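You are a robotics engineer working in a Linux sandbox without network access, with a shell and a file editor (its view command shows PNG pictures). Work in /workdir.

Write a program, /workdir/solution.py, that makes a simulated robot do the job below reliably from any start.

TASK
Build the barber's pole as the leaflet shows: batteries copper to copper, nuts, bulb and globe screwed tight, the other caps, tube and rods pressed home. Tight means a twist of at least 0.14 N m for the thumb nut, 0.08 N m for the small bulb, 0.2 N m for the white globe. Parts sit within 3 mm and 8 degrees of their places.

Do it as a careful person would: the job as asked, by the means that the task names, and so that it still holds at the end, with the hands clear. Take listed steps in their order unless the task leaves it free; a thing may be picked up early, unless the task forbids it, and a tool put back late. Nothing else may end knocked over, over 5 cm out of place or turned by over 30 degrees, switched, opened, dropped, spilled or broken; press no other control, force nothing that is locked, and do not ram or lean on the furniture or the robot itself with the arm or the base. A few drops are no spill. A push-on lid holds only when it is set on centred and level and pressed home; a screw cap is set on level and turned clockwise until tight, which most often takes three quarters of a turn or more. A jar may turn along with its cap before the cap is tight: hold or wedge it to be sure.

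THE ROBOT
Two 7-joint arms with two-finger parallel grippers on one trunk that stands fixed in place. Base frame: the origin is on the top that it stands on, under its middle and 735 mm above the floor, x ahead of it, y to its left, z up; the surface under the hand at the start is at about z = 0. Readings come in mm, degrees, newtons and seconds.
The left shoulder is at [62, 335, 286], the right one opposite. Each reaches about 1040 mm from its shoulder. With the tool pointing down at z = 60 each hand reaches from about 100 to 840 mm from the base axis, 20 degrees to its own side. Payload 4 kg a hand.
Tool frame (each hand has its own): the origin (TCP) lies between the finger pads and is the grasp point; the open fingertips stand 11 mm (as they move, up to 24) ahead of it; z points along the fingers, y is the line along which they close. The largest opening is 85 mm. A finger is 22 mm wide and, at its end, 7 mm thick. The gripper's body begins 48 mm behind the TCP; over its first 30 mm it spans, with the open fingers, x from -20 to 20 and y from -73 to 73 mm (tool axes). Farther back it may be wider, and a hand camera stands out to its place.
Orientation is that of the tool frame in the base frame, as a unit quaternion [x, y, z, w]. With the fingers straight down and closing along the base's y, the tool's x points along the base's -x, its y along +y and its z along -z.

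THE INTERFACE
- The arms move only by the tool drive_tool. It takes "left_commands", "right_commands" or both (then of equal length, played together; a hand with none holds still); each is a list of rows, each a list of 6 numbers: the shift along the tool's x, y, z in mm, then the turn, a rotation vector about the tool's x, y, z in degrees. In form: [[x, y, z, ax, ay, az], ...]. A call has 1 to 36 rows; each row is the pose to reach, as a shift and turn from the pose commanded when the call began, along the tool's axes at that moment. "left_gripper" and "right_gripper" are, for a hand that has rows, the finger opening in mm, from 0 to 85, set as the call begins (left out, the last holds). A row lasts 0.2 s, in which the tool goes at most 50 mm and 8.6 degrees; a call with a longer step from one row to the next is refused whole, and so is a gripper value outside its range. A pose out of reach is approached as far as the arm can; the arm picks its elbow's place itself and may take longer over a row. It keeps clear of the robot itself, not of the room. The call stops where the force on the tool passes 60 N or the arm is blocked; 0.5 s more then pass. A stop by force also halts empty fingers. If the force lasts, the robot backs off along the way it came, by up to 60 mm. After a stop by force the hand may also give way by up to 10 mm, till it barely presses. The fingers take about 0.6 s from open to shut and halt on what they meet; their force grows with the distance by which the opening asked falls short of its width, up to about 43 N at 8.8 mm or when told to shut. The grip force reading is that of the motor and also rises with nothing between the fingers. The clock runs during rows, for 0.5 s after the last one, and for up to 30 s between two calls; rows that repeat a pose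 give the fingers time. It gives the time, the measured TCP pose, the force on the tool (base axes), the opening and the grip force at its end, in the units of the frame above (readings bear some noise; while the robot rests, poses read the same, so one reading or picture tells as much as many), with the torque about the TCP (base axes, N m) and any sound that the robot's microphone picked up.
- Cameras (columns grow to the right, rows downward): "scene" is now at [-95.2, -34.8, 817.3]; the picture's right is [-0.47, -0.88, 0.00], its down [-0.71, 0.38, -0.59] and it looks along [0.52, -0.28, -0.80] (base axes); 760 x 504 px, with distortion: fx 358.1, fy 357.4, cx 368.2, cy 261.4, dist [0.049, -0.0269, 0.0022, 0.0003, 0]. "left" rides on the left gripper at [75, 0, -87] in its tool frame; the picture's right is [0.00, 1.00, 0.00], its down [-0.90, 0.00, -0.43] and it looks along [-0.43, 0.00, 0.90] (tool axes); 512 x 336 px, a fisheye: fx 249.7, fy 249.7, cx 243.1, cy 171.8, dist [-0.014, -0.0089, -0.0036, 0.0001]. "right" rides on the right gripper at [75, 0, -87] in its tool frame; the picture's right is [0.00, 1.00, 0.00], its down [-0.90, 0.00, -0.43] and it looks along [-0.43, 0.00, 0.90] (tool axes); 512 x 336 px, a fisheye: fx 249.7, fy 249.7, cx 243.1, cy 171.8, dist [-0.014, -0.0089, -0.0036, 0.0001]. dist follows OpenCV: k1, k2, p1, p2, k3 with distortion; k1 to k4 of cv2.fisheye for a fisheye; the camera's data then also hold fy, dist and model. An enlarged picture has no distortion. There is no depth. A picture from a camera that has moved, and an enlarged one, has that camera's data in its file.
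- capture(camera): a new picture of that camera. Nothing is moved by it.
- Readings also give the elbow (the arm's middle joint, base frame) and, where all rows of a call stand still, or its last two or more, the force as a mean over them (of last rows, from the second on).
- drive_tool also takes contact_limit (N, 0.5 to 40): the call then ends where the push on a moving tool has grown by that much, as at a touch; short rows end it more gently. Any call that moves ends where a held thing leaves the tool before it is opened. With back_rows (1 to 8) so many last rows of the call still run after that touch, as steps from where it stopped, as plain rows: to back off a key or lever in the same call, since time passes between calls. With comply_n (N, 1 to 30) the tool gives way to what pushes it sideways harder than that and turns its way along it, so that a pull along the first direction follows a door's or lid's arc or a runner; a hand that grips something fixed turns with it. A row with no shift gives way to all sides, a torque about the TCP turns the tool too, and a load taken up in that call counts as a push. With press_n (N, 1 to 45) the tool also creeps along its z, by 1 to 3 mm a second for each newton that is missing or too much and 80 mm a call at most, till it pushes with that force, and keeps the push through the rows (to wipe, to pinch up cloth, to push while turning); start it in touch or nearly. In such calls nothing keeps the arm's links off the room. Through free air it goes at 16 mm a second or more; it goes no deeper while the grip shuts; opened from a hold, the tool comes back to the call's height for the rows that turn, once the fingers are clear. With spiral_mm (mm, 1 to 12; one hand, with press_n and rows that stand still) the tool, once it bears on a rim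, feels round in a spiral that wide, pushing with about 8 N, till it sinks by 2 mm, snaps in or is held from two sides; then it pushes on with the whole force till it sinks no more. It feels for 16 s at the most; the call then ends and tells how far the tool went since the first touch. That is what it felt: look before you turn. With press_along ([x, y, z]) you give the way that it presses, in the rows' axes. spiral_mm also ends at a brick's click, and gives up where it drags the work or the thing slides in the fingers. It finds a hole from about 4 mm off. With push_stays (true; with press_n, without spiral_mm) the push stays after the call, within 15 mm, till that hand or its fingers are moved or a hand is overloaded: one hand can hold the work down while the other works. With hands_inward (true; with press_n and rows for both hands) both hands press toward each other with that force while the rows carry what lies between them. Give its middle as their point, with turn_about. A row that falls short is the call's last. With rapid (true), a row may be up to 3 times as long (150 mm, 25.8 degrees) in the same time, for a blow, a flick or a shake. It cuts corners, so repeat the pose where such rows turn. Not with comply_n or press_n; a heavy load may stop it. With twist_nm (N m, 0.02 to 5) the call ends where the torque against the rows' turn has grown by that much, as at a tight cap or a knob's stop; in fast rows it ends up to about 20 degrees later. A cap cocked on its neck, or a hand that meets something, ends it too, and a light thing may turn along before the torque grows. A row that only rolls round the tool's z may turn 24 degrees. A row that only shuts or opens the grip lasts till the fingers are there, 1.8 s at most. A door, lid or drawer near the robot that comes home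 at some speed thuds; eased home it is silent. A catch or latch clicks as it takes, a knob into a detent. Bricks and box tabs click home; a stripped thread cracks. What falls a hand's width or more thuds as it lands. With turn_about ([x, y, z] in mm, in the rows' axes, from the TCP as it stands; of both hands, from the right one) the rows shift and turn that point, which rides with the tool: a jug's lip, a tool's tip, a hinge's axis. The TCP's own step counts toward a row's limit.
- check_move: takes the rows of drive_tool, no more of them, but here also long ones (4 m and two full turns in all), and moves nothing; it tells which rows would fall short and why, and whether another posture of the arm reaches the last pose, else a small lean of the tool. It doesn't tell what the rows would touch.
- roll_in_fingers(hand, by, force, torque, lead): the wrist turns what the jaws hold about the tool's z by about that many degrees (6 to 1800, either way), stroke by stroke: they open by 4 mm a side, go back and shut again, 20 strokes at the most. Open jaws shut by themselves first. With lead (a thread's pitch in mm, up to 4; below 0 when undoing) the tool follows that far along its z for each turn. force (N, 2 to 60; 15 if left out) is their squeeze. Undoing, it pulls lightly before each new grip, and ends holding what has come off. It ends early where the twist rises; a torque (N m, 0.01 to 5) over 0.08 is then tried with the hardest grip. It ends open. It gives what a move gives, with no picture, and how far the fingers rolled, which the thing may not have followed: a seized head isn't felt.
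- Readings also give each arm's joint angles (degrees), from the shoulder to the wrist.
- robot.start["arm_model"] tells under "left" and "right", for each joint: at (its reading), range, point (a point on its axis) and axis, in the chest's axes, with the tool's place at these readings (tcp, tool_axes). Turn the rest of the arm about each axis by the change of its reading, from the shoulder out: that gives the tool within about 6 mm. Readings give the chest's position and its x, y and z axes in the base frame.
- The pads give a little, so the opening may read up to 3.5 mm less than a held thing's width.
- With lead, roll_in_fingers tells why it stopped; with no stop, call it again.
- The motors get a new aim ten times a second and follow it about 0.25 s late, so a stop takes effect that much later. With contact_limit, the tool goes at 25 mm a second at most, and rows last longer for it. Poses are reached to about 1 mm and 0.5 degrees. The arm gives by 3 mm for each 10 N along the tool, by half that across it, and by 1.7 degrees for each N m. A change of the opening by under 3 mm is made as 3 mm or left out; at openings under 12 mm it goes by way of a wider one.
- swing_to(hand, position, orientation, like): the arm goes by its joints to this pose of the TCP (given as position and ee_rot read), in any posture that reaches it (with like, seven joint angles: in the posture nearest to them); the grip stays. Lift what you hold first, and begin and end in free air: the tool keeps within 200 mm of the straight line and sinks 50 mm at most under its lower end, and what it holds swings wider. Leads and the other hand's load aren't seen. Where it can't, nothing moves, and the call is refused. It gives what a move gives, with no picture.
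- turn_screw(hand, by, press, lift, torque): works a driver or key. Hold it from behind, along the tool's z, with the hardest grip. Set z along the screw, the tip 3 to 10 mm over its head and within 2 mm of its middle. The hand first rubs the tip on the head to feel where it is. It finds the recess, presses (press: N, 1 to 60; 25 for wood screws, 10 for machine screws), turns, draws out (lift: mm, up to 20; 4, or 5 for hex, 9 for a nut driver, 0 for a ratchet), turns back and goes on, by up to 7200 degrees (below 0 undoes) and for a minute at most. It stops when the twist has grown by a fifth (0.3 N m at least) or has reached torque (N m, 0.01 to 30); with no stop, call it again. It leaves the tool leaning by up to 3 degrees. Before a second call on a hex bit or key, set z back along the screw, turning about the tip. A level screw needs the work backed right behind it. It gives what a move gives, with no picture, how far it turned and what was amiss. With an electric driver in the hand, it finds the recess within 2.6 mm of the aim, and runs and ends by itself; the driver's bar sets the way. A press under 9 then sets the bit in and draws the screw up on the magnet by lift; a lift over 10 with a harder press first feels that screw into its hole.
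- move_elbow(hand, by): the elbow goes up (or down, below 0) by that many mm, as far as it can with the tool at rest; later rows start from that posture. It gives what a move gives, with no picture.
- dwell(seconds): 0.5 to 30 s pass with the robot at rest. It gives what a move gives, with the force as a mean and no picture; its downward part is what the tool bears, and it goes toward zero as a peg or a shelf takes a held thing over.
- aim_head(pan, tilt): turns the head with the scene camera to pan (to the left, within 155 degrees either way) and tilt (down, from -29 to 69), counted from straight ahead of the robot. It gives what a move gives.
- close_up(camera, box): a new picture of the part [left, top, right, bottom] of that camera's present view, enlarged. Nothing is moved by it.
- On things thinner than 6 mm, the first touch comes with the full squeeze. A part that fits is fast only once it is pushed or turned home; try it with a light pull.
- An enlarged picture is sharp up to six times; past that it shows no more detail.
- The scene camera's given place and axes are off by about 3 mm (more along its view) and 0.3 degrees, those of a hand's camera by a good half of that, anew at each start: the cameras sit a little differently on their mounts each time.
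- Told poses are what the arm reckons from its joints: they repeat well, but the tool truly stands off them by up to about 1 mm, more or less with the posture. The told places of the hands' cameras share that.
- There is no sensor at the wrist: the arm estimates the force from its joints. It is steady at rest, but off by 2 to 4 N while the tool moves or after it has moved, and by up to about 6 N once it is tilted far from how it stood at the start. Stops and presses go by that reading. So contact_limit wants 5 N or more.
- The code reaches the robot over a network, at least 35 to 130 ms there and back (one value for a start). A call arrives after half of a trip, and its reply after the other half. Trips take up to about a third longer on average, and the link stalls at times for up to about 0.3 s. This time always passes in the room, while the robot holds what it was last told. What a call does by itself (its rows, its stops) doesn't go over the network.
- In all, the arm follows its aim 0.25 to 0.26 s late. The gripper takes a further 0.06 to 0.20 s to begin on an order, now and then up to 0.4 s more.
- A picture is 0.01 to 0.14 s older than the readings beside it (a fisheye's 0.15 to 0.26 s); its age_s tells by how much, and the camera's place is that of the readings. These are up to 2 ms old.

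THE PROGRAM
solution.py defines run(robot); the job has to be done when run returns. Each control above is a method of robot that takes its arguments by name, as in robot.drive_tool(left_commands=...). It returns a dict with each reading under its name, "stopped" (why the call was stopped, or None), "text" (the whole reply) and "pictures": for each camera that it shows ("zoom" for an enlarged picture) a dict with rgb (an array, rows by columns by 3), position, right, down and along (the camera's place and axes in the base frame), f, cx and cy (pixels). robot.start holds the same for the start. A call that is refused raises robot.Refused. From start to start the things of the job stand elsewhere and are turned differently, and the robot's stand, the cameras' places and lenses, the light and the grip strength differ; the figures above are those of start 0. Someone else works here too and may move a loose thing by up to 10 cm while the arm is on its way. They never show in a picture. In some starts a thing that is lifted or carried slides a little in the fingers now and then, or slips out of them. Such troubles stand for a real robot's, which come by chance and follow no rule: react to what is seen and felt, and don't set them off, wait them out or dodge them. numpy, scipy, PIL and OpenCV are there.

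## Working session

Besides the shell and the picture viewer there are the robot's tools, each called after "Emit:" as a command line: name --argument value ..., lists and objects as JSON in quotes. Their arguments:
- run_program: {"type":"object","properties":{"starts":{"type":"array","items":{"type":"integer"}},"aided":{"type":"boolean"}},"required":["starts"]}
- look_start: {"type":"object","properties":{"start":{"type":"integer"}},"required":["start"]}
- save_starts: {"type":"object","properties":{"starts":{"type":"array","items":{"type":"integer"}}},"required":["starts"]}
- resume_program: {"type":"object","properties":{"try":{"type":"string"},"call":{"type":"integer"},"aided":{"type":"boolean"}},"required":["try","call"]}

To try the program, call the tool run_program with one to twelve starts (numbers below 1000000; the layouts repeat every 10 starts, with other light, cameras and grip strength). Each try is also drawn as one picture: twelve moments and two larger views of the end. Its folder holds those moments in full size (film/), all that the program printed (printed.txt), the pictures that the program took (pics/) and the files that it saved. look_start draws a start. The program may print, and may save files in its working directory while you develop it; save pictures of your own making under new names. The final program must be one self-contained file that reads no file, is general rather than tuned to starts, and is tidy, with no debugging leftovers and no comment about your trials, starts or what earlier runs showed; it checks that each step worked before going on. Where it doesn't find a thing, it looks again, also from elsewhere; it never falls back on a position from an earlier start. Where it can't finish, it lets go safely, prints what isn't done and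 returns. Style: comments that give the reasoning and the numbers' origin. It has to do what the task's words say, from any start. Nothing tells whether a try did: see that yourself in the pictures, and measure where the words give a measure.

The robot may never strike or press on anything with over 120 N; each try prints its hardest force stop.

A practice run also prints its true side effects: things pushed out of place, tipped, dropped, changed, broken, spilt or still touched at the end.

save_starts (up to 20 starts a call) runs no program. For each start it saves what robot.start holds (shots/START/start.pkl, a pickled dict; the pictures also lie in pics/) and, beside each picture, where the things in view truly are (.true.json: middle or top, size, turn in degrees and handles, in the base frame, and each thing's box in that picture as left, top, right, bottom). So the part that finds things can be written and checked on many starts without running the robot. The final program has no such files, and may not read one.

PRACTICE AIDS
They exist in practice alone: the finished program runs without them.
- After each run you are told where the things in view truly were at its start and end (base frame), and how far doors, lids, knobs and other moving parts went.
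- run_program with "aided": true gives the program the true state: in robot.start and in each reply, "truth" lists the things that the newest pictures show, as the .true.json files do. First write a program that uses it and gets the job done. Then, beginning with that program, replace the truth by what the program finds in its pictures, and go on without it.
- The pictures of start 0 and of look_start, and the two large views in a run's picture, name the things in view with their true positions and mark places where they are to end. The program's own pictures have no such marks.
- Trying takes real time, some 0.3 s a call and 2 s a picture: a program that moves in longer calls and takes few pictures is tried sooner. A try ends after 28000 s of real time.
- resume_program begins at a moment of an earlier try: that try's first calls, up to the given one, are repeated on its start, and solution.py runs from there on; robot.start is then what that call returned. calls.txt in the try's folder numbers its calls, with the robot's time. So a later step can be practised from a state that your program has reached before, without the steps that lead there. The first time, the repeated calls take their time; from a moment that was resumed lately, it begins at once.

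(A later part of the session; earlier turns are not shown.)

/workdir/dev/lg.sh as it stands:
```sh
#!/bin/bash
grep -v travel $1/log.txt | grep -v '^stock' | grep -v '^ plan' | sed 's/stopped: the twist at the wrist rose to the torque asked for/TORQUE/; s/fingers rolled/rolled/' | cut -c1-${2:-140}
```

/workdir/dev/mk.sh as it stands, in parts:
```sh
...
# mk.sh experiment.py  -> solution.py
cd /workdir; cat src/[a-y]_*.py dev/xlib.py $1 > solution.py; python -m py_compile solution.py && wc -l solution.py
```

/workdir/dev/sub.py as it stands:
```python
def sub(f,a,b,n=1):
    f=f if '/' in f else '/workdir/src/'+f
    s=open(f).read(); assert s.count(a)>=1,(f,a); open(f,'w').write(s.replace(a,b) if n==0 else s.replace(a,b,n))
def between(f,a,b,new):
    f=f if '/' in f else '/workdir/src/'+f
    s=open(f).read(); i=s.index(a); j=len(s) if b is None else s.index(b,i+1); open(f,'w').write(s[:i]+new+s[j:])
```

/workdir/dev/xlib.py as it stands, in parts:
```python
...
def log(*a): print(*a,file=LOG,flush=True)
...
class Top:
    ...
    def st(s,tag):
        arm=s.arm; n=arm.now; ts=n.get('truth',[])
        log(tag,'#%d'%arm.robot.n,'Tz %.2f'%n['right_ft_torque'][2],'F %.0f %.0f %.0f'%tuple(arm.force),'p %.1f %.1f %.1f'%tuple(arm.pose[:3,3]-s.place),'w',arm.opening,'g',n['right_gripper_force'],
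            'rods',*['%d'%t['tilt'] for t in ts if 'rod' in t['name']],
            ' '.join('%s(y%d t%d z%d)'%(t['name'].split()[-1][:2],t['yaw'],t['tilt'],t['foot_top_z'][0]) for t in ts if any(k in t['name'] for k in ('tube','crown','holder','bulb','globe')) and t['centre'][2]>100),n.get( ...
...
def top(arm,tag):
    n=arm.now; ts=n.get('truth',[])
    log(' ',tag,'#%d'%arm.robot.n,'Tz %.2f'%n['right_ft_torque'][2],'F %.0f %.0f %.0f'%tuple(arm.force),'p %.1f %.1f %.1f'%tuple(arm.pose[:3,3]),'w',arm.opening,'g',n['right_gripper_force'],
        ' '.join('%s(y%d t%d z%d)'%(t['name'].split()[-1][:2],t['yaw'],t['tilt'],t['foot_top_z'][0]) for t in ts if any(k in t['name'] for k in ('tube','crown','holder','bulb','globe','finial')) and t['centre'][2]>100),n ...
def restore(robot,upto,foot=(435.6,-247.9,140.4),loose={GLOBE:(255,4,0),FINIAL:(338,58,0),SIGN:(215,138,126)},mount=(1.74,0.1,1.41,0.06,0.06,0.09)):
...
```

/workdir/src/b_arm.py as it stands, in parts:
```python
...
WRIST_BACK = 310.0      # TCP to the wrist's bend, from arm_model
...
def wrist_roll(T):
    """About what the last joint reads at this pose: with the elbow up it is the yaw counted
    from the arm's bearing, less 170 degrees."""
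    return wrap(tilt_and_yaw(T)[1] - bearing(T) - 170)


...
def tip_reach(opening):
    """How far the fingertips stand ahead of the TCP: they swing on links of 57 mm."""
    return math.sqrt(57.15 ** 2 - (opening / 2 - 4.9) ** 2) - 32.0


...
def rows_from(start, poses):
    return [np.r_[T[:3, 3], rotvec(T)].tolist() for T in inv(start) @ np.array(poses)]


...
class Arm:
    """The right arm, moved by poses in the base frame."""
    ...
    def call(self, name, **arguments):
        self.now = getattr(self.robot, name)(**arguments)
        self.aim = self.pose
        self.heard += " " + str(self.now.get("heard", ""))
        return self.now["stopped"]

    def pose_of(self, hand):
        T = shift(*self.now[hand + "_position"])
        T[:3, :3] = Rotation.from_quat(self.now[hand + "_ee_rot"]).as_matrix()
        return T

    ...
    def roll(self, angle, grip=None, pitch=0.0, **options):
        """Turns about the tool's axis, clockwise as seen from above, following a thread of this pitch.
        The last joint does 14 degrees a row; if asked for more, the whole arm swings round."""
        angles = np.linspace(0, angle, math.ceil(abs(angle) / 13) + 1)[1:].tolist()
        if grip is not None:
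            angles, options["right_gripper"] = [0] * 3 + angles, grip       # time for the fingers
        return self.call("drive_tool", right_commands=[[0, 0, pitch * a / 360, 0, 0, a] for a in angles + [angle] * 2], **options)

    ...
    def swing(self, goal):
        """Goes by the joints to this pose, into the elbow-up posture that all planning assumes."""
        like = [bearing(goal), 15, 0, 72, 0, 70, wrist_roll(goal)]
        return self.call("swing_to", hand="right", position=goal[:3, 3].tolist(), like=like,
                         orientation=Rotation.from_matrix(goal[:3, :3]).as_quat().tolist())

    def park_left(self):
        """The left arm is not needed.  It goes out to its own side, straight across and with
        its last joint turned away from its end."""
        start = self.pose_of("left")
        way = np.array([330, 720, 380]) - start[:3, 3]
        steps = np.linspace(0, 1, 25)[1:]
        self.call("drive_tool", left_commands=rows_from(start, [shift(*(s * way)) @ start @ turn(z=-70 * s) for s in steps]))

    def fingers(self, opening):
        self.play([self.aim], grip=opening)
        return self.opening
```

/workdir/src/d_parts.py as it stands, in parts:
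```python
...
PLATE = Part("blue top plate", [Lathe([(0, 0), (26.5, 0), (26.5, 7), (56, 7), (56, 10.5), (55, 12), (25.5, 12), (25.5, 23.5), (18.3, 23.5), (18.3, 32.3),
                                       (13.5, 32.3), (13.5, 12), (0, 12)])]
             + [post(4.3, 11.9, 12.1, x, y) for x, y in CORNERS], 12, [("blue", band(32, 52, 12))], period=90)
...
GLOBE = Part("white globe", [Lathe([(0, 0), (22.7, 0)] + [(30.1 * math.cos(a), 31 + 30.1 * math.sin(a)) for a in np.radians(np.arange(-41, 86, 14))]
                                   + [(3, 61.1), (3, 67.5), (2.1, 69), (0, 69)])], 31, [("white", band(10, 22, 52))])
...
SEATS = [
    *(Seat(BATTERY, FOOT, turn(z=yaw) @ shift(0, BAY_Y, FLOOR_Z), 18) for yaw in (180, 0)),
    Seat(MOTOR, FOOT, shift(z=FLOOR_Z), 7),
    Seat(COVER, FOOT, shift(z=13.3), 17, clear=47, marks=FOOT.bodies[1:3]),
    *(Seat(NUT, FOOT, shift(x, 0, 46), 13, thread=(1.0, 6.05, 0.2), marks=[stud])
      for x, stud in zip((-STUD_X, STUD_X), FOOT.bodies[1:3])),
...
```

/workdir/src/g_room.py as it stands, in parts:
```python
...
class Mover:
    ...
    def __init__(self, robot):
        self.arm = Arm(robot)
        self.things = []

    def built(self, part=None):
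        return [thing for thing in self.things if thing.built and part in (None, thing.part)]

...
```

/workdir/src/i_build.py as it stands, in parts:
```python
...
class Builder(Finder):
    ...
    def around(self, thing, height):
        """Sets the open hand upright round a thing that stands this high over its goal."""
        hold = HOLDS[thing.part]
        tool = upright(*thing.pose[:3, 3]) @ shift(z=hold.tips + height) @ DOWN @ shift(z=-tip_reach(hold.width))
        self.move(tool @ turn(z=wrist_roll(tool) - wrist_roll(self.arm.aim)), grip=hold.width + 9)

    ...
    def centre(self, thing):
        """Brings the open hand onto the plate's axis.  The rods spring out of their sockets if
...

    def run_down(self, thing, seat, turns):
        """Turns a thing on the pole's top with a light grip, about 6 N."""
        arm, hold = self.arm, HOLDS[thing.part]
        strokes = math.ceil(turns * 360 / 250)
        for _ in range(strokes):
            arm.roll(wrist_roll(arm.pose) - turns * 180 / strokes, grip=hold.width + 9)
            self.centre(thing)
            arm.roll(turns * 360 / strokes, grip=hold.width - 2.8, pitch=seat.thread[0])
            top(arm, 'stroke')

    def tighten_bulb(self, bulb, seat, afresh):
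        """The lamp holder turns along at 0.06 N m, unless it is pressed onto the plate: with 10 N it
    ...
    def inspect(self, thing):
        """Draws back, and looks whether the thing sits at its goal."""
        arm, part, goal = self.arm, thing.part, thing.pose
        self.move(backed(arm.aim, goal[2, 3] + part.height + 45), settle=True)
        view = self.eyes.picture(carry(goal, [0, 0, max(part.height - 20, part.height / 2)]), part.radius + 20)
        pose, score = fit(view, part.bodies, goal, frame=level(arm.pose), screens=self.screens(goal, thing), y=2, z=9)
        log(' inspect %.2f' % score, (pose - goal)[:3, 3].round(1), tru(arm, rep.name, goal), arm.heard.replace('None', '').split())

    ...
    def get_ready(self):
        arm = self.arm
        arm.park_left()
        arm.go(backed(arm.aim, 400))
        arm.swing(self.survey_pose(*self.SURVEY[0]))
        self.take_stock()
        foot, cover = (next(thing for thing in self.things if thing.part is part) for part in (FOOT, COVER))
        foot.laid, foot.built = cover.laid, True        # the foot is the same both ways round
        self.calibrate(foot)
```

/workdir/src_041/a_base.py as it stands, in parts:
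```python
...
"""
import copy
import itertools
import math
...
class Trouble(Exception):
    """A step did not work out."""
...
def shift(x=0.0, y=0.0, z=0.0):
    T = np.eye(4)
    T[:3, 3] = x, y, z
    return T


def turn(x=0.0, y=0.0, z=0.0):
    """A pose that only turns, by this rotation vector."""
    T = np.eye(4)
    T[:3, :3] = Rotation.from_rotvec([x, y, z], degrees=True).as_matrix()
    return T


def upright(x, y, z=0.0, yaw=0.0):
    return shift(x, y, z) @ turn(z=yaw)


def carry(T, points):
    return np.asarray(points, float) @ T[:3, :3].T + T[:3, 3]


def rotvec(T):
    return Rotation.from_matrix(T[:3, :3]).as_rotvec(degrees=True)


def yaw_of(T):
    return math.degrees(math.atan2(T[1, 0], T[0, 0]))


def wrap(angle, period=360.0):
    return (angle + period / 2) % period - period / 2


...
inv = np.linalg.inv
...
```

View /tmp/m.png

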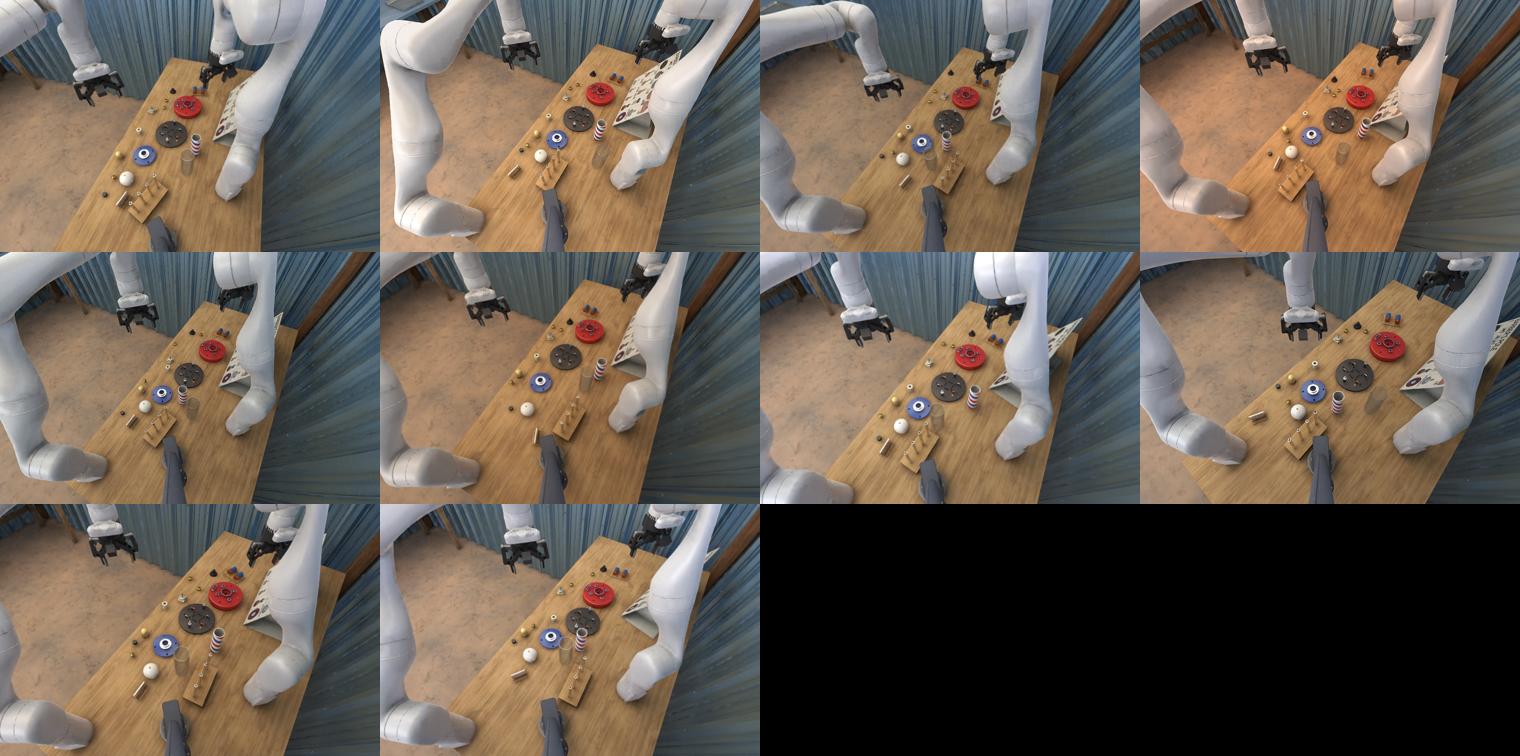

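```bash
cd /workdir; cp -r src src_044; python - <<'E'
import sys; sys.path.insert(0,'dev')
from sub import *
sub('a_base.py','import copy\n','import contextlib\nimport copy\n')
between('b_arm.py','    def park_left(self):','    def fingers(self, opening):','')
open('src/b_arm.py','a').write('''

class LeftArm:
    """The left arm only steadies the pole.  Its hand lies level, one finger over the other, and its
    station is the wrist's bearing and reach from the shoulder, its height, and the fingers' heading."""

    SHOULDER = SHOULDER * [1, -1, 0]
    PARKED = np.array([55.0, 350, 250, 55])

    def __init__(self, arm):
        self.arm, self.station = arm, self.PARKED

    def pose_at(self, station):
        azimuth, reach, z, heading = station
        wrist = self.SHOULDER + carry(turn(z=azimuth), [reach, 0, z])
        return upright(*wrist, heading) @ shift(x=WRIST_BACK) @ turn(y=90) @ turn(z=90)

    def station_at(self, point, heading, short):
        """The station that has the TCP this far short of the point."""
        x, y, z = point - carry(turn(z=heading), [WRIST_BACK + short, 0, 0]) - self.SHOULDER
        return np.array([math.degrees(math.atan2(y, x)), math.hypot(x, y), z, heading])

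    def play(self, poses, **options):
        return self.arm.call("drive_tool", left_commands=rows_from(self.arm.pose_of("left"), poses), **options)

    def set_out(self):
        """Goes straight across to its own side, with the last joint turned away from its end,
        and there takes up the level posture."""
        start, parked = self.arm.pose_of("left"), self.pose_at(self.PARKED)
        way = np.array([330, 720, 380]) - start[:3, 3]
        self.play([shift(*(s * way)) @ start @ turn(z=-70 * s) for s in np.linspace(0, 1, 25)[1:]])
        self.arm.call("swing_to", hand="left", position=parked[:3, 3].tolist(), like=[-55, 50, 0, 127, 0, -88, -90],
                      orientation=Rotation.from_matrix(parked[:3, :3]).as_quat().tolist())

    def go(self, goal, step=40.0, **options):
        """Sweeps round the shoulder to a station.  Returns why it was stopped, or None."""
        way = goal - self.station
        length = np.linalg.norm(way[1:3]) + math.radians(abs(way[0]) * 400 + abs(way[3]) * WRIST_BACK)
        shares = np.linspace(0, 1, math.ceil(length / step) + 2)[1:]
        for part in np.array_split(shares, math.ceil(len(shares) / 34)):
            poses = [self.pose_at(self.station + s * way) for s in part]
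            stopped = self.play(poses + poses[-1:], **options)
            if stopped:
                break
        self.station = self.station_at(self.arm.pose_of("left")[:3, 3], self.station[3] + part[-1] * way[3], 0)
        return stopped

    def fingers(self, opening):
        self.arm.call("drive_tool", left_commands=[[0] * 6], left_gripper=opening)
        return self.arm.now["left_grip_width"]
''')
sub('g_room.py','''        self.arm = Arm(robot)
''','''        self.arm = Arm(robot)
        self.left = LeftArm(self.arm)
''')
sub('i_build.py','        arm.park_left()\n','        self.left.set_out()\n')
sub('i_build.py','''    def run_down(self''','''    @contextlib.contextmanager
    def steadied(self):
        """The left hand pinches the plate's rim between two rods.  Flat on flat, it takes the plate
        as it stands; and it comes 1 mm low, so that it bears down on the rods rather than pulls."""
        left, plate = self.left, self.built(PLATE)[0]

        def stations(side, skew):
            rim = carry(plate.pose @ turn(z=side), [48, 0, 8.5])
            heading = wrap(yaw_of(plate.pose) + side + 180 + skew)
            return [left.station_at(rim, heading, tip_reach(5) - depth) for depth in (11, -16)]

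        def room(side, skew):       # to the elbow's full bend, and from the wrist to the robot's column
            wrists = [(station[1], carry(left.pose_at(station), [0, 0, -WRIST_BACK])) for station in stations(side, skew)]
            return min(min(reach - 235, 420 - reach, wrist[0] - 40, 40) for reach, wrist in wrists) - abs(skew) / 2

        pinch, ready = stations(*max(itertools.product(range(0, 360, 90), range(-24, 25, 3)), key=lambda way: room(*way)))
        beside = ready + (12, 0, 0, 27)
        log(' steady', pinch.round(), ready.round())
        try:
            if left.go(beside, left_gripper=26) or left.go(ready, step=20, contact_limit=10) or left.go(pinch, step=5, contact_limit=8):
                raise Trouble("the left hand was stopped on its way to the plate")
            lt(self.arm, 'at pinch', left.pose_at(pinch))
            left.fingers(0)
            lt(self.arm, 'pinched', left.pose_at(pinch))
            yield
        finally:
            lt(self.arm, 'held', left.pose_at(pinch))
            left.fingers(26)
            lt(self.arm, 'opened', left.pose_at(pinch))
            for station, step in ((ready, 10), (beside, 30), (left.PARKED, 40)):
                left.go(station, step)

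    def run_down(self''')
open('dev/xlib.py','a').write('''def lt(arm,tag,goal):
    n=arm.now; d=inv(goal)@arm.pose_of('left')
    log('  L',tag,'#%d'%arm.robot.n,'off',d[:3,3].round(1),rotvec(d).round(1),'F %.0f %.0f %.0f'%tuple(n['left_contact_force']),'T %.2f %.2f %.2f'%tuple(n['left_ft_torque']),'w',n['left_grip_width'],'j',*np.int32(n['left_joint angles']),n.get('heard',''),n['stopped'] or '')
''')
sub('/workdir/dev/xlib.py',"'g',n['right_gripper_force'],\n        ' '.join('%s(y%d t%d z%d)'%(t['name'].split()[-1][:2],t['yaw'],t['tilt'],t['foot_top_z'][0]) for t in ts if any(k in t['name'] for k in ('tube','crown','holder','bulb','globe','finial'))","'g',n['right_gripper_force'],'L %.0f %.0f %.0f T%.2f'%(*n['left_contact_force'],n['left_ft_torque'][2]),\n        ' '.join('%s(y%d t%d z%d)'%(t['name'].split()[-1][:2],t['yaw'],t['tilt'],t['foot_top_z'][0]) for t in ts if any(k in t['name'] for k in ('tube','crown','holder','bulb','globe','finial'))")
E
cat > x/e28.py <<'E'
def run(robot):
    np.set_printoptions(suppress=True)
    b=restore(robot,17); bulb=b.things[17]; bulb.built=False; arm=b.arm
    arm.go(shift(z=70)@arm.aim); arm.swing(shift(z=60)@arm.aim); arm.go(shift(z=-100)@arm.aim)
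    b.left.set_out(); lt(arm,'parked',b.left.pose_at(b.left.PARKED))
    b.around(bulb,7.5); top(arm,'start')
    with b.steadied():
        top(arm,'held'); robot.capture(camera='scene'); robot.capture(camera='left'); robot.capture(camera='right')
        b.tighten_bulb(bulb,SEATS[16],True)
    top(arm,'free'); b.inspect(bulb); bulb.built=True
    if 'pop' in arm.heard: return
    try: b.step(SEATS[17])
    except SystemExit: top(arm,'end')
    globe=next(t for t in b.things if t.part is GLOBE)
    with b.steadied():
        b.run_down(globe,SEATS[17],1.9)
        for grip in (55,53,51,49):
            if 'pop' in arm.heard: break
            arm.roll(wrist_roll(arm.pose)-40,grip=69); b.centre(globe)
            for k in range(4):
                arm.roll(20,grip=None if k else grip); top(arm,'g%d +%d'%(grip,20*k+20))
        arm.fingers(69)
    top(arm,'free')
E
dev/mk.sh x/e28.py
```

```text
1703 solution.py
```

Emit:
resume_program --try "034_start61" --call 438 --aided true

```text
start 61: the program ran to its end; ended at 1152 s after 94 calls; force stops 0; side effects: none; picture: runs/045_start61/film.png
truly, at the start (base frame, mm): iron pole foot middle [436.0, -248.0, 30.0], turned 140.0 degrees; gear motor middle [606.0, -224.0, 24.0], turned 136.0 degrees; round battery middle [649.0, -601.0, 19.0], turned 132.0 degrees; round battery middle [688.0, -566.0, 19.0], turned 132.0 degrees; red pole cover middle [571.0, -430.0, 23.0], turned 119.0 degrees; striped drum middle [293.0, -307.0, 70.0], turned 120.0 degrees; open sign middle [217.0, 137.0, 25.0], turned 126.0 degrees; thumb nut middle [677.0, -270.0, 7.0], turned 168.0 degrees; thumb nut middle [693.0, -326.0, 7.0], turned 125.0 degrees; ribbed switch cap middle [324.0, 94.0, 8.0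], turned 123.0 degrees; drive disc middle [763.0, -457.0, 15.0], turned 157.0 degrees; clear tube middle [156.0, -254.0, 80.0], turned 162.0 degrees; guard rod middle [202.0, -74.0, 92.0], turned 134.0 degrees; guard rod middle [174.0, -45.0, 92.0], turned 134.0 degrees; guard rod middle [146.0, -16.0, 92.0], turned 134.0 degrees; guard rod middle [118.0, 12.0, 92.0], turned 134.0 degrees
truly, at the end (base frame, mm): iron pole foot middle [435.0, -248.0, 30.0], turned 140.0 degrees; red pole cover middle [436.0, -248.0, 37.0], turned 141.0 degrees; striped drum middle [436.0, -247.0, 125.0], turned 120.0 degrees; open sign middle [217.0, 137.0, 25.0], turned 126.0 degrees; thumb nut middle [484.0, -289.0, 53.0], turned 172.0 degrees; thumb nut middle [386.0, -207.0, 53.0], turned 126.0 degrees; ribbed switch cap middle [396.0, -297.0, 54.0], turned 75.0 degrees; clear tube middle [436.0, -248.0, 126.0], turned 133.0 degrees; guard rod middle [432.0, -202.0, 132.0], turned 95.0 degrees; guard rod middle [441.0, -294.0, 132.0], turned 84.0 degrees; guard rod middle [482.0, -243.0, 132.0], turned 64.0 degrees; guard rod middle [390.0, -252.0, 132.0], turned 143.0 degrees; blue crown middle [436.0, -248.0, 216.0], turned 140.0 degrees; lamp holder middle [436.0, -248.0, 227.0], turned 74.0 degrees; small bulb middle [436.0, -248.0, 253.0], turned 60.0 degrees; white globe middle [436.0, -248.0, 259.0], turned 150.0 degrees
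```

```bash
cd /workdir; dev/lg.sh runs/045_start61 190 | grep -v '^ J\|close look\|eased\|still there\|in hand\| work '; ls runs/045_start61/pics | head -20
```

```text
  L parked #6 off [0.3 0.  0.6] [0.3 0.1 0.1] F 4 -3 1 T -0.09 -0.03 0.92 w 85.2 j -56 48 -1 123 0 -82 -89  
  start #7 Tz 0.08 F -2 -0 0 p 435.4 -248.0 282.8 w 32.5 g 0.0 L 4 -3 1 T0.89 tu(y133 t0 z46) cr(y140 t0 z199) ho(y122 t1 z212) bu(y109 t1 z240)  
 steady [-76. 356. 208. -40.] [-79. 335. 208. -40.]
  L at pinch #10 off [0.1 0.5 0.1] [-0.2  0.2 -0.1] F 4 -0 -2 T -0.10 -0.26 -0.10 w 26.8 j 63 58 -16 122 -31 -97 -78  
  L pinched #11 off [-0.   1.   0.1] [-0.2  0.   0. ] F 4 -0 -1 T -0.10 -0.20 -0.11 w 4.8 j 63 57 -16 122 -31 -97 -78  
  held #11 Tz 0.08 F -2 0 -0 p 435.2 -248.1 283.0 w 32.5 g 0.1 L 4 -0 -1 T-0.11 tu(y133 t0 z46) cr(y140 t0 z199) ho(y122 t1 z212) bu(y109 t1 z240)  
  centre 0.69 0.71 -0.85 [ 0.81  0.05 -0.19] 0.0
  centre 0.71 -0.14 0.33 [ 0.66 -0.07 -0.23] 0.0
  stroke #17 Tz -0.02 F -1 -0 0 p 436.5 -247.5 280.8 w 22.8 g 5.0 L 4 -0 -0 T-0.12 tu(y133 t0 z46) cr(y140 t0 z199) ho(y122 t1 z212) bu(y-106 t1 z239)  
  centre 0.72 -0.11 0.44 [ 0.59  0.04 -0.09] 0.1
  stroke #20 Tz 0.14 F -0 -2 -0 p 436.1 -247.9 279.0 w 22.8 g 6.1 L 3 -0 0 T-0.12 tu(y133 t0 z46) cr(y140 t0 z199) ho(y122 t0 z212) bu(y38 t0 z237)  
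  centre 0.71 0.38 -0.07 [ 0.68 -0.07 -0.4 ] 0.1
  stroke #23 Tz 0.06 F 1 -1 0 p 436.4 -247.6 277.9 w 22.8 g 6.5 L 4 -0 0 T-0.09 tu(y133 t0 z46) cr(y140 t0 z199) ho(y122 t0 z212) bu(y-178 t0 z235)  
  centre 0.70 0.68 0.21 [ 0.68 -0.09 -0.29] 0.1
  centre 0.71 -0.11 -0.19 [0.69 0.01 0.01] 0.1
  stroke #28 Tz 0.04 F -2 0 0 p 436.8 -247.2 276.5 w 22.8 g 6.4 L 4 -0 0 T-0.11 tu(y133 t0 z46) cr(y140 t0 z199) ho(y122 t0 z212) bu(y-34 t0 z234)  
  centre 0.70 -0.43 -0.27 [ 0.77  0.13 -0.36] -0.1
  centre 0.70 -0.37 -0.31 [ 0.83  0.19 -0.41] 0.1
  stroke #33 Tz 0.07 F -4 1 -1 p 436.3 -247.7 274.8 w 22.8 g 6.2 L 3 -0 0 T-0.12 tu(y133 t0 z46) cr(y140 t0 z199) ho(y119 t0 z212) bu(y121 t0 z232)  
  centre 0.68 -0.38 0.26 [ 0.42  0.16 -0.26] 0.0
  pressed #37 Tz -0.08 F -3 -1 14 p 436.6 -247.8 274.2 w 22.8 g 31.5 L 4 -0 -0 T-0.12 tu(y133 t0 z46) cr(y140 t0 z199) ho(y119 t1 z211) bu(y121 t1 z231)  
  tight #38 Tz 0.28 F -5 -1 15 p 436.6 -247.8 272.9 w 22.8 g 30.4 L 4 3 -1 T-0.14 tu(y133 t0 z46) cr(y140 t0 z199) ho(y74 t1 z211) bu(y60 t1 z231)  
  open #40 Tz 0.19 F -2 0 1 p 436.4 -247.9 273.0 w 32.5 g 0.1 L 4 2 -1 T-0.08 tu(y133 t0 z46) cr(y141 t0 z199) ho(y74 t0 z211) bu(y60 t0 z231)  
  L held #40 off [-0.4  1.   0.1] [-0.1  0.1  0. ] F 4 2 -1 T -0.09 -0.19 -0.08 w 4.8 j 63 57 -16 122 -31 -97 -77  
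  L opened #41 off [-0.7  0.2  0. ] [-0.1  0.1  0. ] F 3 -1 -2 T -0.01 -0.06 -0.09 w 26.0 j 63 57 -16 122 -31 -97 -77  
  free #44 Tz 0.19 F -2 0 1 p 436.4 -247.8 273.0 w 32.5 g 0.0 L 4 -2 2 T0.75 tu(y133 t0 z46) cr(y141 t0 z199) ho(y74 t0 z211) bu(y60 t0 z231)  
 inspect 0.78 [ 0.1  0.3 -3. ]  []
== 17 the white globe #46 t1044
 sight 0.67 [ 0.5 -0.3] 0.2
  touch #62 [-0.  -0.4  6.8] F3 T(436 -248 z230 y76 t0) heard: pop
  end #64 Tz 0.18 F -2 1 3 p 436.1 -248.7 267.6 w 69.2 g 0.1 L 4 -2 2 T0.78 tu(y133 t0 z46) cr(y140 t0 z199) ho(y73 t0 z211) bu(y60 t0 z231) gl(y76 t0 z230)  
 steady [-76. 358. 208. -39.] [-79. 336. 208. -39.]
  L at pinch #67 off [-0.6  0.2 -0.7] [-0.  -0.  -0.2] F 2 1 -2 T -0.03 -0.04 -0.13 w 26.0 j 62 58 -17 122 -31 -97 -77  
  L pinched #68 off [-0.1  1.  -0.7] [-0.1 -0.  -0.1] F 2 2 0 T -0.22 -0.08 -0.23 w 4.8 j 62 58 -17 122 -31 -97 -77 snap 
  centre 0.73 0.58 0.21 [ 0.16  0.1  -0.37] -0.2
  centre 0.73 0.60 0.21 [ 0.18  0.1  -0.5 ] -0.1
  centre 0.71 -0.36 0.45 [ 0.42  0.14 -0.42] -0.1
  centre 0.72 -0.58 -0.52 [ 0.2  -0.03 -0.14] -0.2
  stroke #78 Tz 0.04 F -1 -1 1 p 436.4 -247.9 265.9 w 58.4 g 2.5 L 2 2 1 T-0.23 tu(y133 t0 z46) cr(y140 t0 z199) ho(y74 t0 z211) bu(y60 t0 z231) gl(y-139 t0 z228)  
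  centre 0.71 0.34 -0.22 [ 0.42  0.07 -0.57] -0.2
  stroke #81 Tz -0.08 F -0 0 0 p 436.3 -248.0 263.9 w 58.0 g 2.3 L 2 2 1 T-0.23 tu(y133 t0 z46) cr(y140 t0 z199) ho(y74 t0 z211) bu(y60 t0 z231) gl(y2 t0 z226)  
  centre 0.71 0.59 -0.47 [ 0.47  0.12 -0.52] -0.3
  centre 0.72 -0.35 -0.21 [ 0.13  0.08 -0.34] -0.1
  stroke #86 Tz 0.08 F -4 -2 -0 p 436.3 -247.7 261.7 w 58.4 g 2.0 L 2 2 1 T-0.24 tu(y133 t0 z46) cr(y140 t0 z199) ho(y74 t0 z211) bu(y60 t0 z231) gl(y150 t0 z224)  
  L held #87 off [-0.2  1.  -0.7] [-0.1 -0.  -0.1] F 2 2 1 T -0.19 -0.10 -0.24 w 4.8 j 62 58 -17 122 -31 -97 -77  
  L opened #88 off [-0.1 -0.4 -0.7] [-0.1 -0.  -0.1] F 2 1 -2 T -0.10 -0.25 -0.28 w 26.0 j 62 58 -17 122 -31 -97 -77  
  free #91 Tz 0.12 F -3 -2 0 p 436.4 -247.6 261.7 w 69.2 g 0.0 L 5 -3 0 T1.00 tu(y133 t0 z46) cr(y140 t0 z199) ho(y74 t0 z211) bu(y60 t0 z231) gl(y150 t0 z225)  
488_right.json
488_right.png
500_scene.json
500_scene.png
501_left.json
501_left.png
502_right.json
502_right.png
505_zoom.json
505_zoom.png
507_zoom.json
507_zoom.png
510_zoom.json
510_zoom.png
513_zoom.json
513_zoom.png
516_zoom.json
516_zoom.png
518_zoom.json
518_zoom.png
```

```bash
cd /workdir; for r in 034_start61 03[5-9]_start6[2-4] 04[0-2]_start6[2-4]; do for d in runs/$r; do echo $d; grep -h '^==\|touch\|press[0-9]\|again\| on #' $d/log.txt 2>/dev/null | sed -n '/== 6 /,$p' | cut -c1-100 | grep -A3 '== \(6\|7\|9\|14\|15\) \| on #' | grep -v '^--' ; done; done | head -70
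```

```text
runs/034_start61
== 6 the switch cap #195 t504
  touch #210 [-0.2  0.4  0.9] F1 T(395 -297 z47 y75 t0) 
  press16 #211 [ 0.2  0.4 -0.3] F16 T(395 -297 z46 y75 t0) heard: snap
== 7 the drive disc #215 t535
  touch #230 [ 0.2 -0.1  0.9] F6 T(436 -248 z52 y177 t1) 
  press16 #231 [0.5 0.1 0.6] F15 T(436 -248 z52 y177 t0) 
  press24 #232 [ 0.6  0.3 -0.6] F24 T(436 -248 z51 y177 t0) heard: snap
== 9 the clear tube #254 t596
  touch #269 [ 0.2  0.5 13.9] F-0 T(436 -248 z60 y133 t0) 
  touch #271 [ 1.4 -1.2 13.7] F-2 T(437 -249 z60 y133 t0) 
  touch #273 [ 0.9  1.5 14.3] F-1 T(437 -247 z60 y133 t0) 
== 14 the blue top plate #380 t812
  touch #395 [ 0.1 -0.   1.2] F1  
  press16 #396 [ 0.3  0.  -0.1] F16  heard: snap
== 15 the lamp holder #400 t844
  touch #415 [-0.   0.  12.9] F6  
  press16 #416 [0.1 0.1 0.8] F7  heard: snap
== 16 the bulb #420 t876
runs/03[5-9]_start6[2-4]
runs/042_start62
```

```bash
cd /workdir; python - <<'E'
from PIL import Image
p='runs/045_start61/pics/'
a=Image.open(p+'500_scene.png').convert('RGB'); b=Image.open(p+'501_left.png').convert('RGB'); c=Image.open(p+'502_right.png').convert('RGB')
M=Image.new('RGB',(760+512,672)); M.paste(a,(0,0)); M.paste(b,(760,0)); M.paste(c,(760,336)); M.save('/tmp/m.png')
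E
```

```text
(no output)
```

View /tmp/m.png

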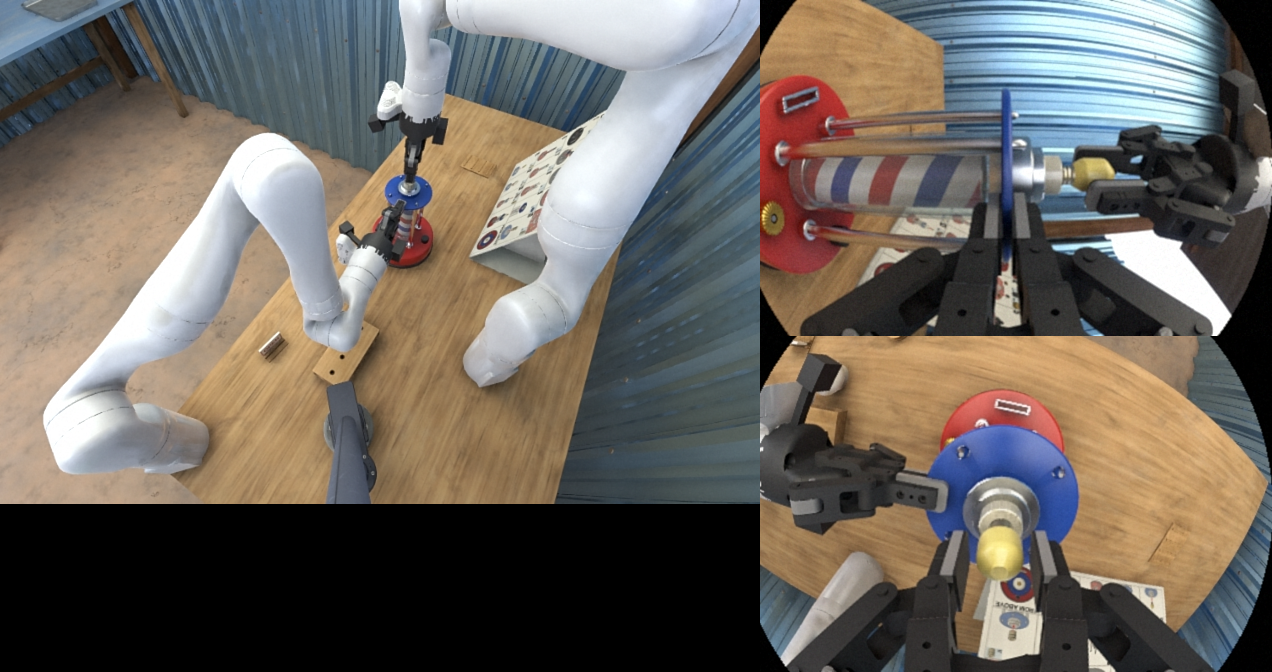

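```bash
cd /workdir; cat runs/0[2-4]*/log.txt runs/0[2-4]*/printed.txt 2>/dev/null | grep -o 'heard: [a-z, ]*' | sort | uniq -c | sort -rn | head -30; cat runs/0[3-4]*/log.txt | grep -o "\(pop\|snap\)[a-z0-9,' ]*" | sort | uniq -c | sort -rn | head -20; grep -h 'SLID' runs/03[0-9]*/log.txt runs/04*/log.txt | head -40 | tr '\n' ';'
```

```text
     45 heard: snap
      6 heard: pop
      3 heard: snap 
      2 heard: pop, pop, pop, pop
      1 heard: snap, snap
      1 heard: pop, pop, pop, pop, pop 
      1 heard: pop, pop
      1 heard: pop 
     22 snap
     21 snap'
      8 pop  
      4 pop 
      3 snap  
      2 pop, pop, pop, pop, pop 
      2 pop, pop, pop, pop
      2 pop, pop, pop  
      2 pop
      1 snap 
      1 pop,', 'pop,', 'pop,', 'pop', 'snap'
      1 pop, snap, snap, snap  
      1 pop, pop, pop, pop, pop  
      1 pop, pop, pop, pop  
      1 pop, pop, pop, pop 
      1 pop, pop  
      1 pop', 'pop,', 'pop,', 'pop,', 'pop,', 'pop'
 SLID -0.0 4.3; SLID -0.5 1.8;
```

```bash
cd /workdir; ls runs | tr '\n' ' '; dev/lg.sh runs/034_start61 110 | grep -v '^ J\|close look\|eased\|still there\| work \|marks\|sight' | head -100
```

```text
002_start0 003_start0 004_start0 005_start0 006_start7 007_start10 007_start11 007_start12 007_start13 007_start14 007_start15 007_start16 007_start17 007_start18 007_start19 008_start0 009_start0 010_start0 011_start0 012_start0 013_start0 014_start0 015_start0 016_start0 017_start0 018_start0 019_start0 020_start0 021_start0 022_start0 023_start10 023_start20 024_start10 024_start20 024_start30 025_start40 026_start21 026_start23 026_start27 027_start31 027_start38 028_start41 028_start48 029_start52 029_start55 029_start58 030_start52 030_start58 031_start61 031_start63 031_start64 032_start61 032_start63 032_start64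 033_start61 033_start63 033_start64 034_start61 034_start62 034_start64 035_start61 036_start61 037_start61 038_start61 039_start61 040_start61 041_start61 042_start62 043_start61 044_start61 045_start61  mount fit 10 rms 0.62
 mount fit 10 rms 0.58
mount [1.74 0.1  1.41] [0.06 0.06 0.09] [ 435.87 -248.01] 139.76
== 0 the battery #41 t105
 in hand 0.81 [-0.  -0.   0.6] w 26.0
 in hand 0.82 [-0.  -0.   0.6] w 25.6
  touch #58 [0.4 0.4 0. ] F1 T(463 -216 z11 y-40 t4) 
 inspect 0.83 [-0.4 -0.5 -0.6] T(463 -217 z10 y-40 t9) []
== 1 the battery #61 t143
 in hand 0.74 [ 0.  -0.   0.3] w 25.6
 in hand 0.72 [ 0.  -0.1  0.2] w 25.6
  touch #77 [-0.1 -0.2  0.2] F1 T(408 -280 z11 y140 t5) 
 inspect 0.79 [0.4 0.4 0. ] T(409 -279 z10 y140 t8) []
== 2 the motor #80 t176
 in hand 0.73 [ 0.  -0.   0.6] w 32.5
 in hand 0.75 [ 0.  -0.1  0.5] w 32.5
  touch #95 [0.6 0.1 6.6] F1 T(436 -248 z18 y140 t3) 
  spiral #96 [ 0.2 -0.4  0.1] F0 T(436 -248 z12 y140 t0) went: [0.1, -0.5, -6.1] | stopped in row 3 : it sank 
 inspect 0.77 [ 0.5 -0.4 -0.3] T(436 -248 z12 y140 t0) []
== 3 the red cover #99 t210
 in hand 0.54 [-0. -0.  1.] w 52.0
 in hand 0.47 [-0.  -0.2  5.3] w 52.0
 SLID -0.0 4.3
  touch #114 [ 0.2 -0.1  0.2] F5 T(437 -248 z13 y140 t0) 
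 inspect 0.60 [ 0.1 -0.1 -0.6] T(437 -248 z14 y140 t0) []
== 4 the thumb nut #117 t239
 in hand 0.65 [ 0.  -0.3  0.5] w 22.0
 in hand 0.65 [ 0.  -0.1  0.3] w 22.0
  touch #132 [ 0.1 -0.   5.8] F1 T(485 -289 z52 y-171 t0) 
 rolls -140 140
  turned #150 [-0.1 -0.4 -6.2] F1 T(485 -289 z46 y-155 t0) 
  roll t361 #153 [ 0.2  0.4 -6.3] F1 T(485 -289 z46 y175 t0) rolled: 51.0 | strokes: 2 | TORQUE
  roll t372 #154 [ 0.3  0.3 -6.5] F-0 T(485 -289 z46 y172 t0) rolled: 2.0 | strokes: 2 | TORQUE
 inspect 0.53 [ 0.6 -0.4 -0.9] T(485 -289 z46 y172 t0) []
== 5 the thumb nut #156 t374
 in hand 0.64 [0.  0.1 0.8] w 22.0
 in hand 0.66 [-0.   0.1  0.5] w 22.0
  touch #171 [-0.4 -0.2  5.9] F2 T(387 -207 z52 y145 t0) 
 rolls -140 140
  turned #189 [-1.1 -0.4 -6.4] F0 T(386 -207 z46 y175 t0) 
  roll t491 #192 [-0.7 -0.1 -5.4] F0 T(386 -207 z46 y130 t0) rolled: 55.0 | strokes: 2 | TORQUE
  roll t502 #193 [-0.6  0.3 -5.6] F0 T(386 -207 z46 y125 t0) rolled: 2.0 | strokes: 2 | TORQUE
 inspect 0.55 [-0.8  0.5 -0.5] T(386 -207 z46 y125 t0) []
== 6 the switch cap #195 t504
 in hand 0.63 [ 0.  -0.1 -0.8] w 19.2
 in hand 0.66 [ 0.  -0.  -0.9] w 19.2
  touch #210 [-0.2  0.4  0.9] F1 T(395 -297 z47 y75 t0) 
  press16 #211 [ 0.2  0.4 -0.3] F16 T(395 -297 z46 y75 t0) heard: snap
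 inspect 0.52 [-0.2  0.1 -0. ] T(395 -297 z46 y75 t0) ['snap']
== 7 the drive disc #215 t535
 in hand 0.66 [-0.1  0.   0.4] w 15.6
 in hand 0.65 [-0.1  0.1  0.4] w 15.6
  touch #230 [ 0.2 -0.1  0.9] F6 T(436 -248 z52 y177 t1) 
  press16 #231 [0.5 0.1 0.6] F15 T(436 -248 z52 y177 t0) 
  press24 #232 [ 0.6  0.3 -0.6] F24 T(436 -248 z51 y177 t0) heard: snap
 inspect 0.71 [-0.5  0.3  0.6] T(435 -248 z51 y177 t0) ['snap']
== 8 the striped drum #236 t566
 in hand 0.53 [ 0.  -0.1  1.1] w 42.4
 in hand 0.55 [ 0.  -0.4  0.9] w 42.4
  touch #251 [-0.3 -0.2 -0.1] F1 T(435 -247 z55 y120 t0) 
 inspect 0.73 [-0.1  0.  -1. ] T(435 -247 z55 y120 t0) []
== 9 the clear tube #254 t596
 in hand 0.46 [ 0.1 -0.   0.5] w 58.4
 in hand 0.48 [ 0.1 -0.2  0.5] w 58.4
  touch #269 [ 0.2  0.5 13.9] F-0 T(436 -248 z60 y133 t0) 
  touch #271 [ 1.4 -1.2 13.7] F-2 T(437 -249 z60 y133 t0) 
  touch #273 [ 0.9  1.5 14.3] F-1 T(437 -247 z60 y133 t0) 
  touch #275 [-0.4  0.1 14. ] F-2 T(435 -247 z60 y133 t0) 
  touch #277 [-1.5  1.5 14.1] F-1 T(435 -247 z60 y133 t0) 
  touch #279 [-0.6 -0.8 13.8] F1 T(435 -248 z60 y133 t0) 
  touch #281 [ 0.3 -0.8  1.2] F-1 T(436 -249 z47 y133 t1) 
  press16 #282 [ 1.3 -0.7  0.9] F14 T(437 -249 z47 y133 t1) 
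  press24 #283 [ 0.3  0.9 -0.9] F23 T(436 -248 z46 y133 t0) heard: snap
 inspect 0.69 [ 0.  -0.1 -0.7] T(436 -248 z46 y133 t0) ['snap']
== 10 the guard rod #287 t657
 in hand 0.64 [ 0.1 -0.2  0.5] w 10.0
 in hand 0.67 [ 0.1 -0.2  0.5] w 10.0
 steer 0.82 0.78 [-0.5  0.3] [ 0.3 -1.3]
  touch #303 [-0.   0.6  9.9] F-2 T(390 -251 z56 y145 t1) 
 steer 0.76 0.76 [ 1.1 -0.7] [-2.3 -0.7]
 steer 0.78 0.86 [-0.1  0.2] [0.5 2.3]
 steer 0.80 0.80 [0.1 0.4] [ 0.4 -0.7]
  touch #311 [ 1.3 -0.4  1.3] F0 T(391 -252 z47 y144 t1) 
  press16 #312 [ 1.9 -0.4 -0.4] F14 T(391 -252 z46 y143 t0) heard: snap
 inspect 0.79 [-0.1 -0.2 -0.9] T(390 -252 z46 y143 t0) ['snap']
== 11 the guard rod #316 t702
 in hand 0.65 [-0.  -0.1  0.5] w 10.0
 in hand 0.65 [ 0.  -0.1  0.5] w 10.0
 steer 0.81 0.95 [-0.5  0.3] [-0.8  0.8]
  touch #333 [0.7 0.7 1.2] F5 T(441 -293 z47 y85 t0) 
  press16 #334 [0.4 0.5 0.1] F15 T(441 -294 z46 y84 t0) heard: snap
 inspect 0.81 [ 0.3  0.  -0.6] T(441 -294 z46 y84 t0) ['snap']
== 12 the guard rod #338 t744
 in hand 0.67 [-0.  -0.1  0.4] w 10.0
 in hand 0.68 [-0.  -0.1  0.4] w 10.0
 steer 0.86 0.91 [-0.1  0.2] [-1.7 -1. ]
  touch #354 [ 0.4 -0.2  1. ] F1 T(482 -243 z47 y64 t0) 
  press16 #355 [ 1.6  0.1 -0.2] F15 T(483 -243 z46 y64 t0) heard: snap
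 inspect 0.80 [ 0.  -0.  -0.4] T(482 -243 z46 y64 t0) ['snap']
== 13 the guard rod #359 t780
```

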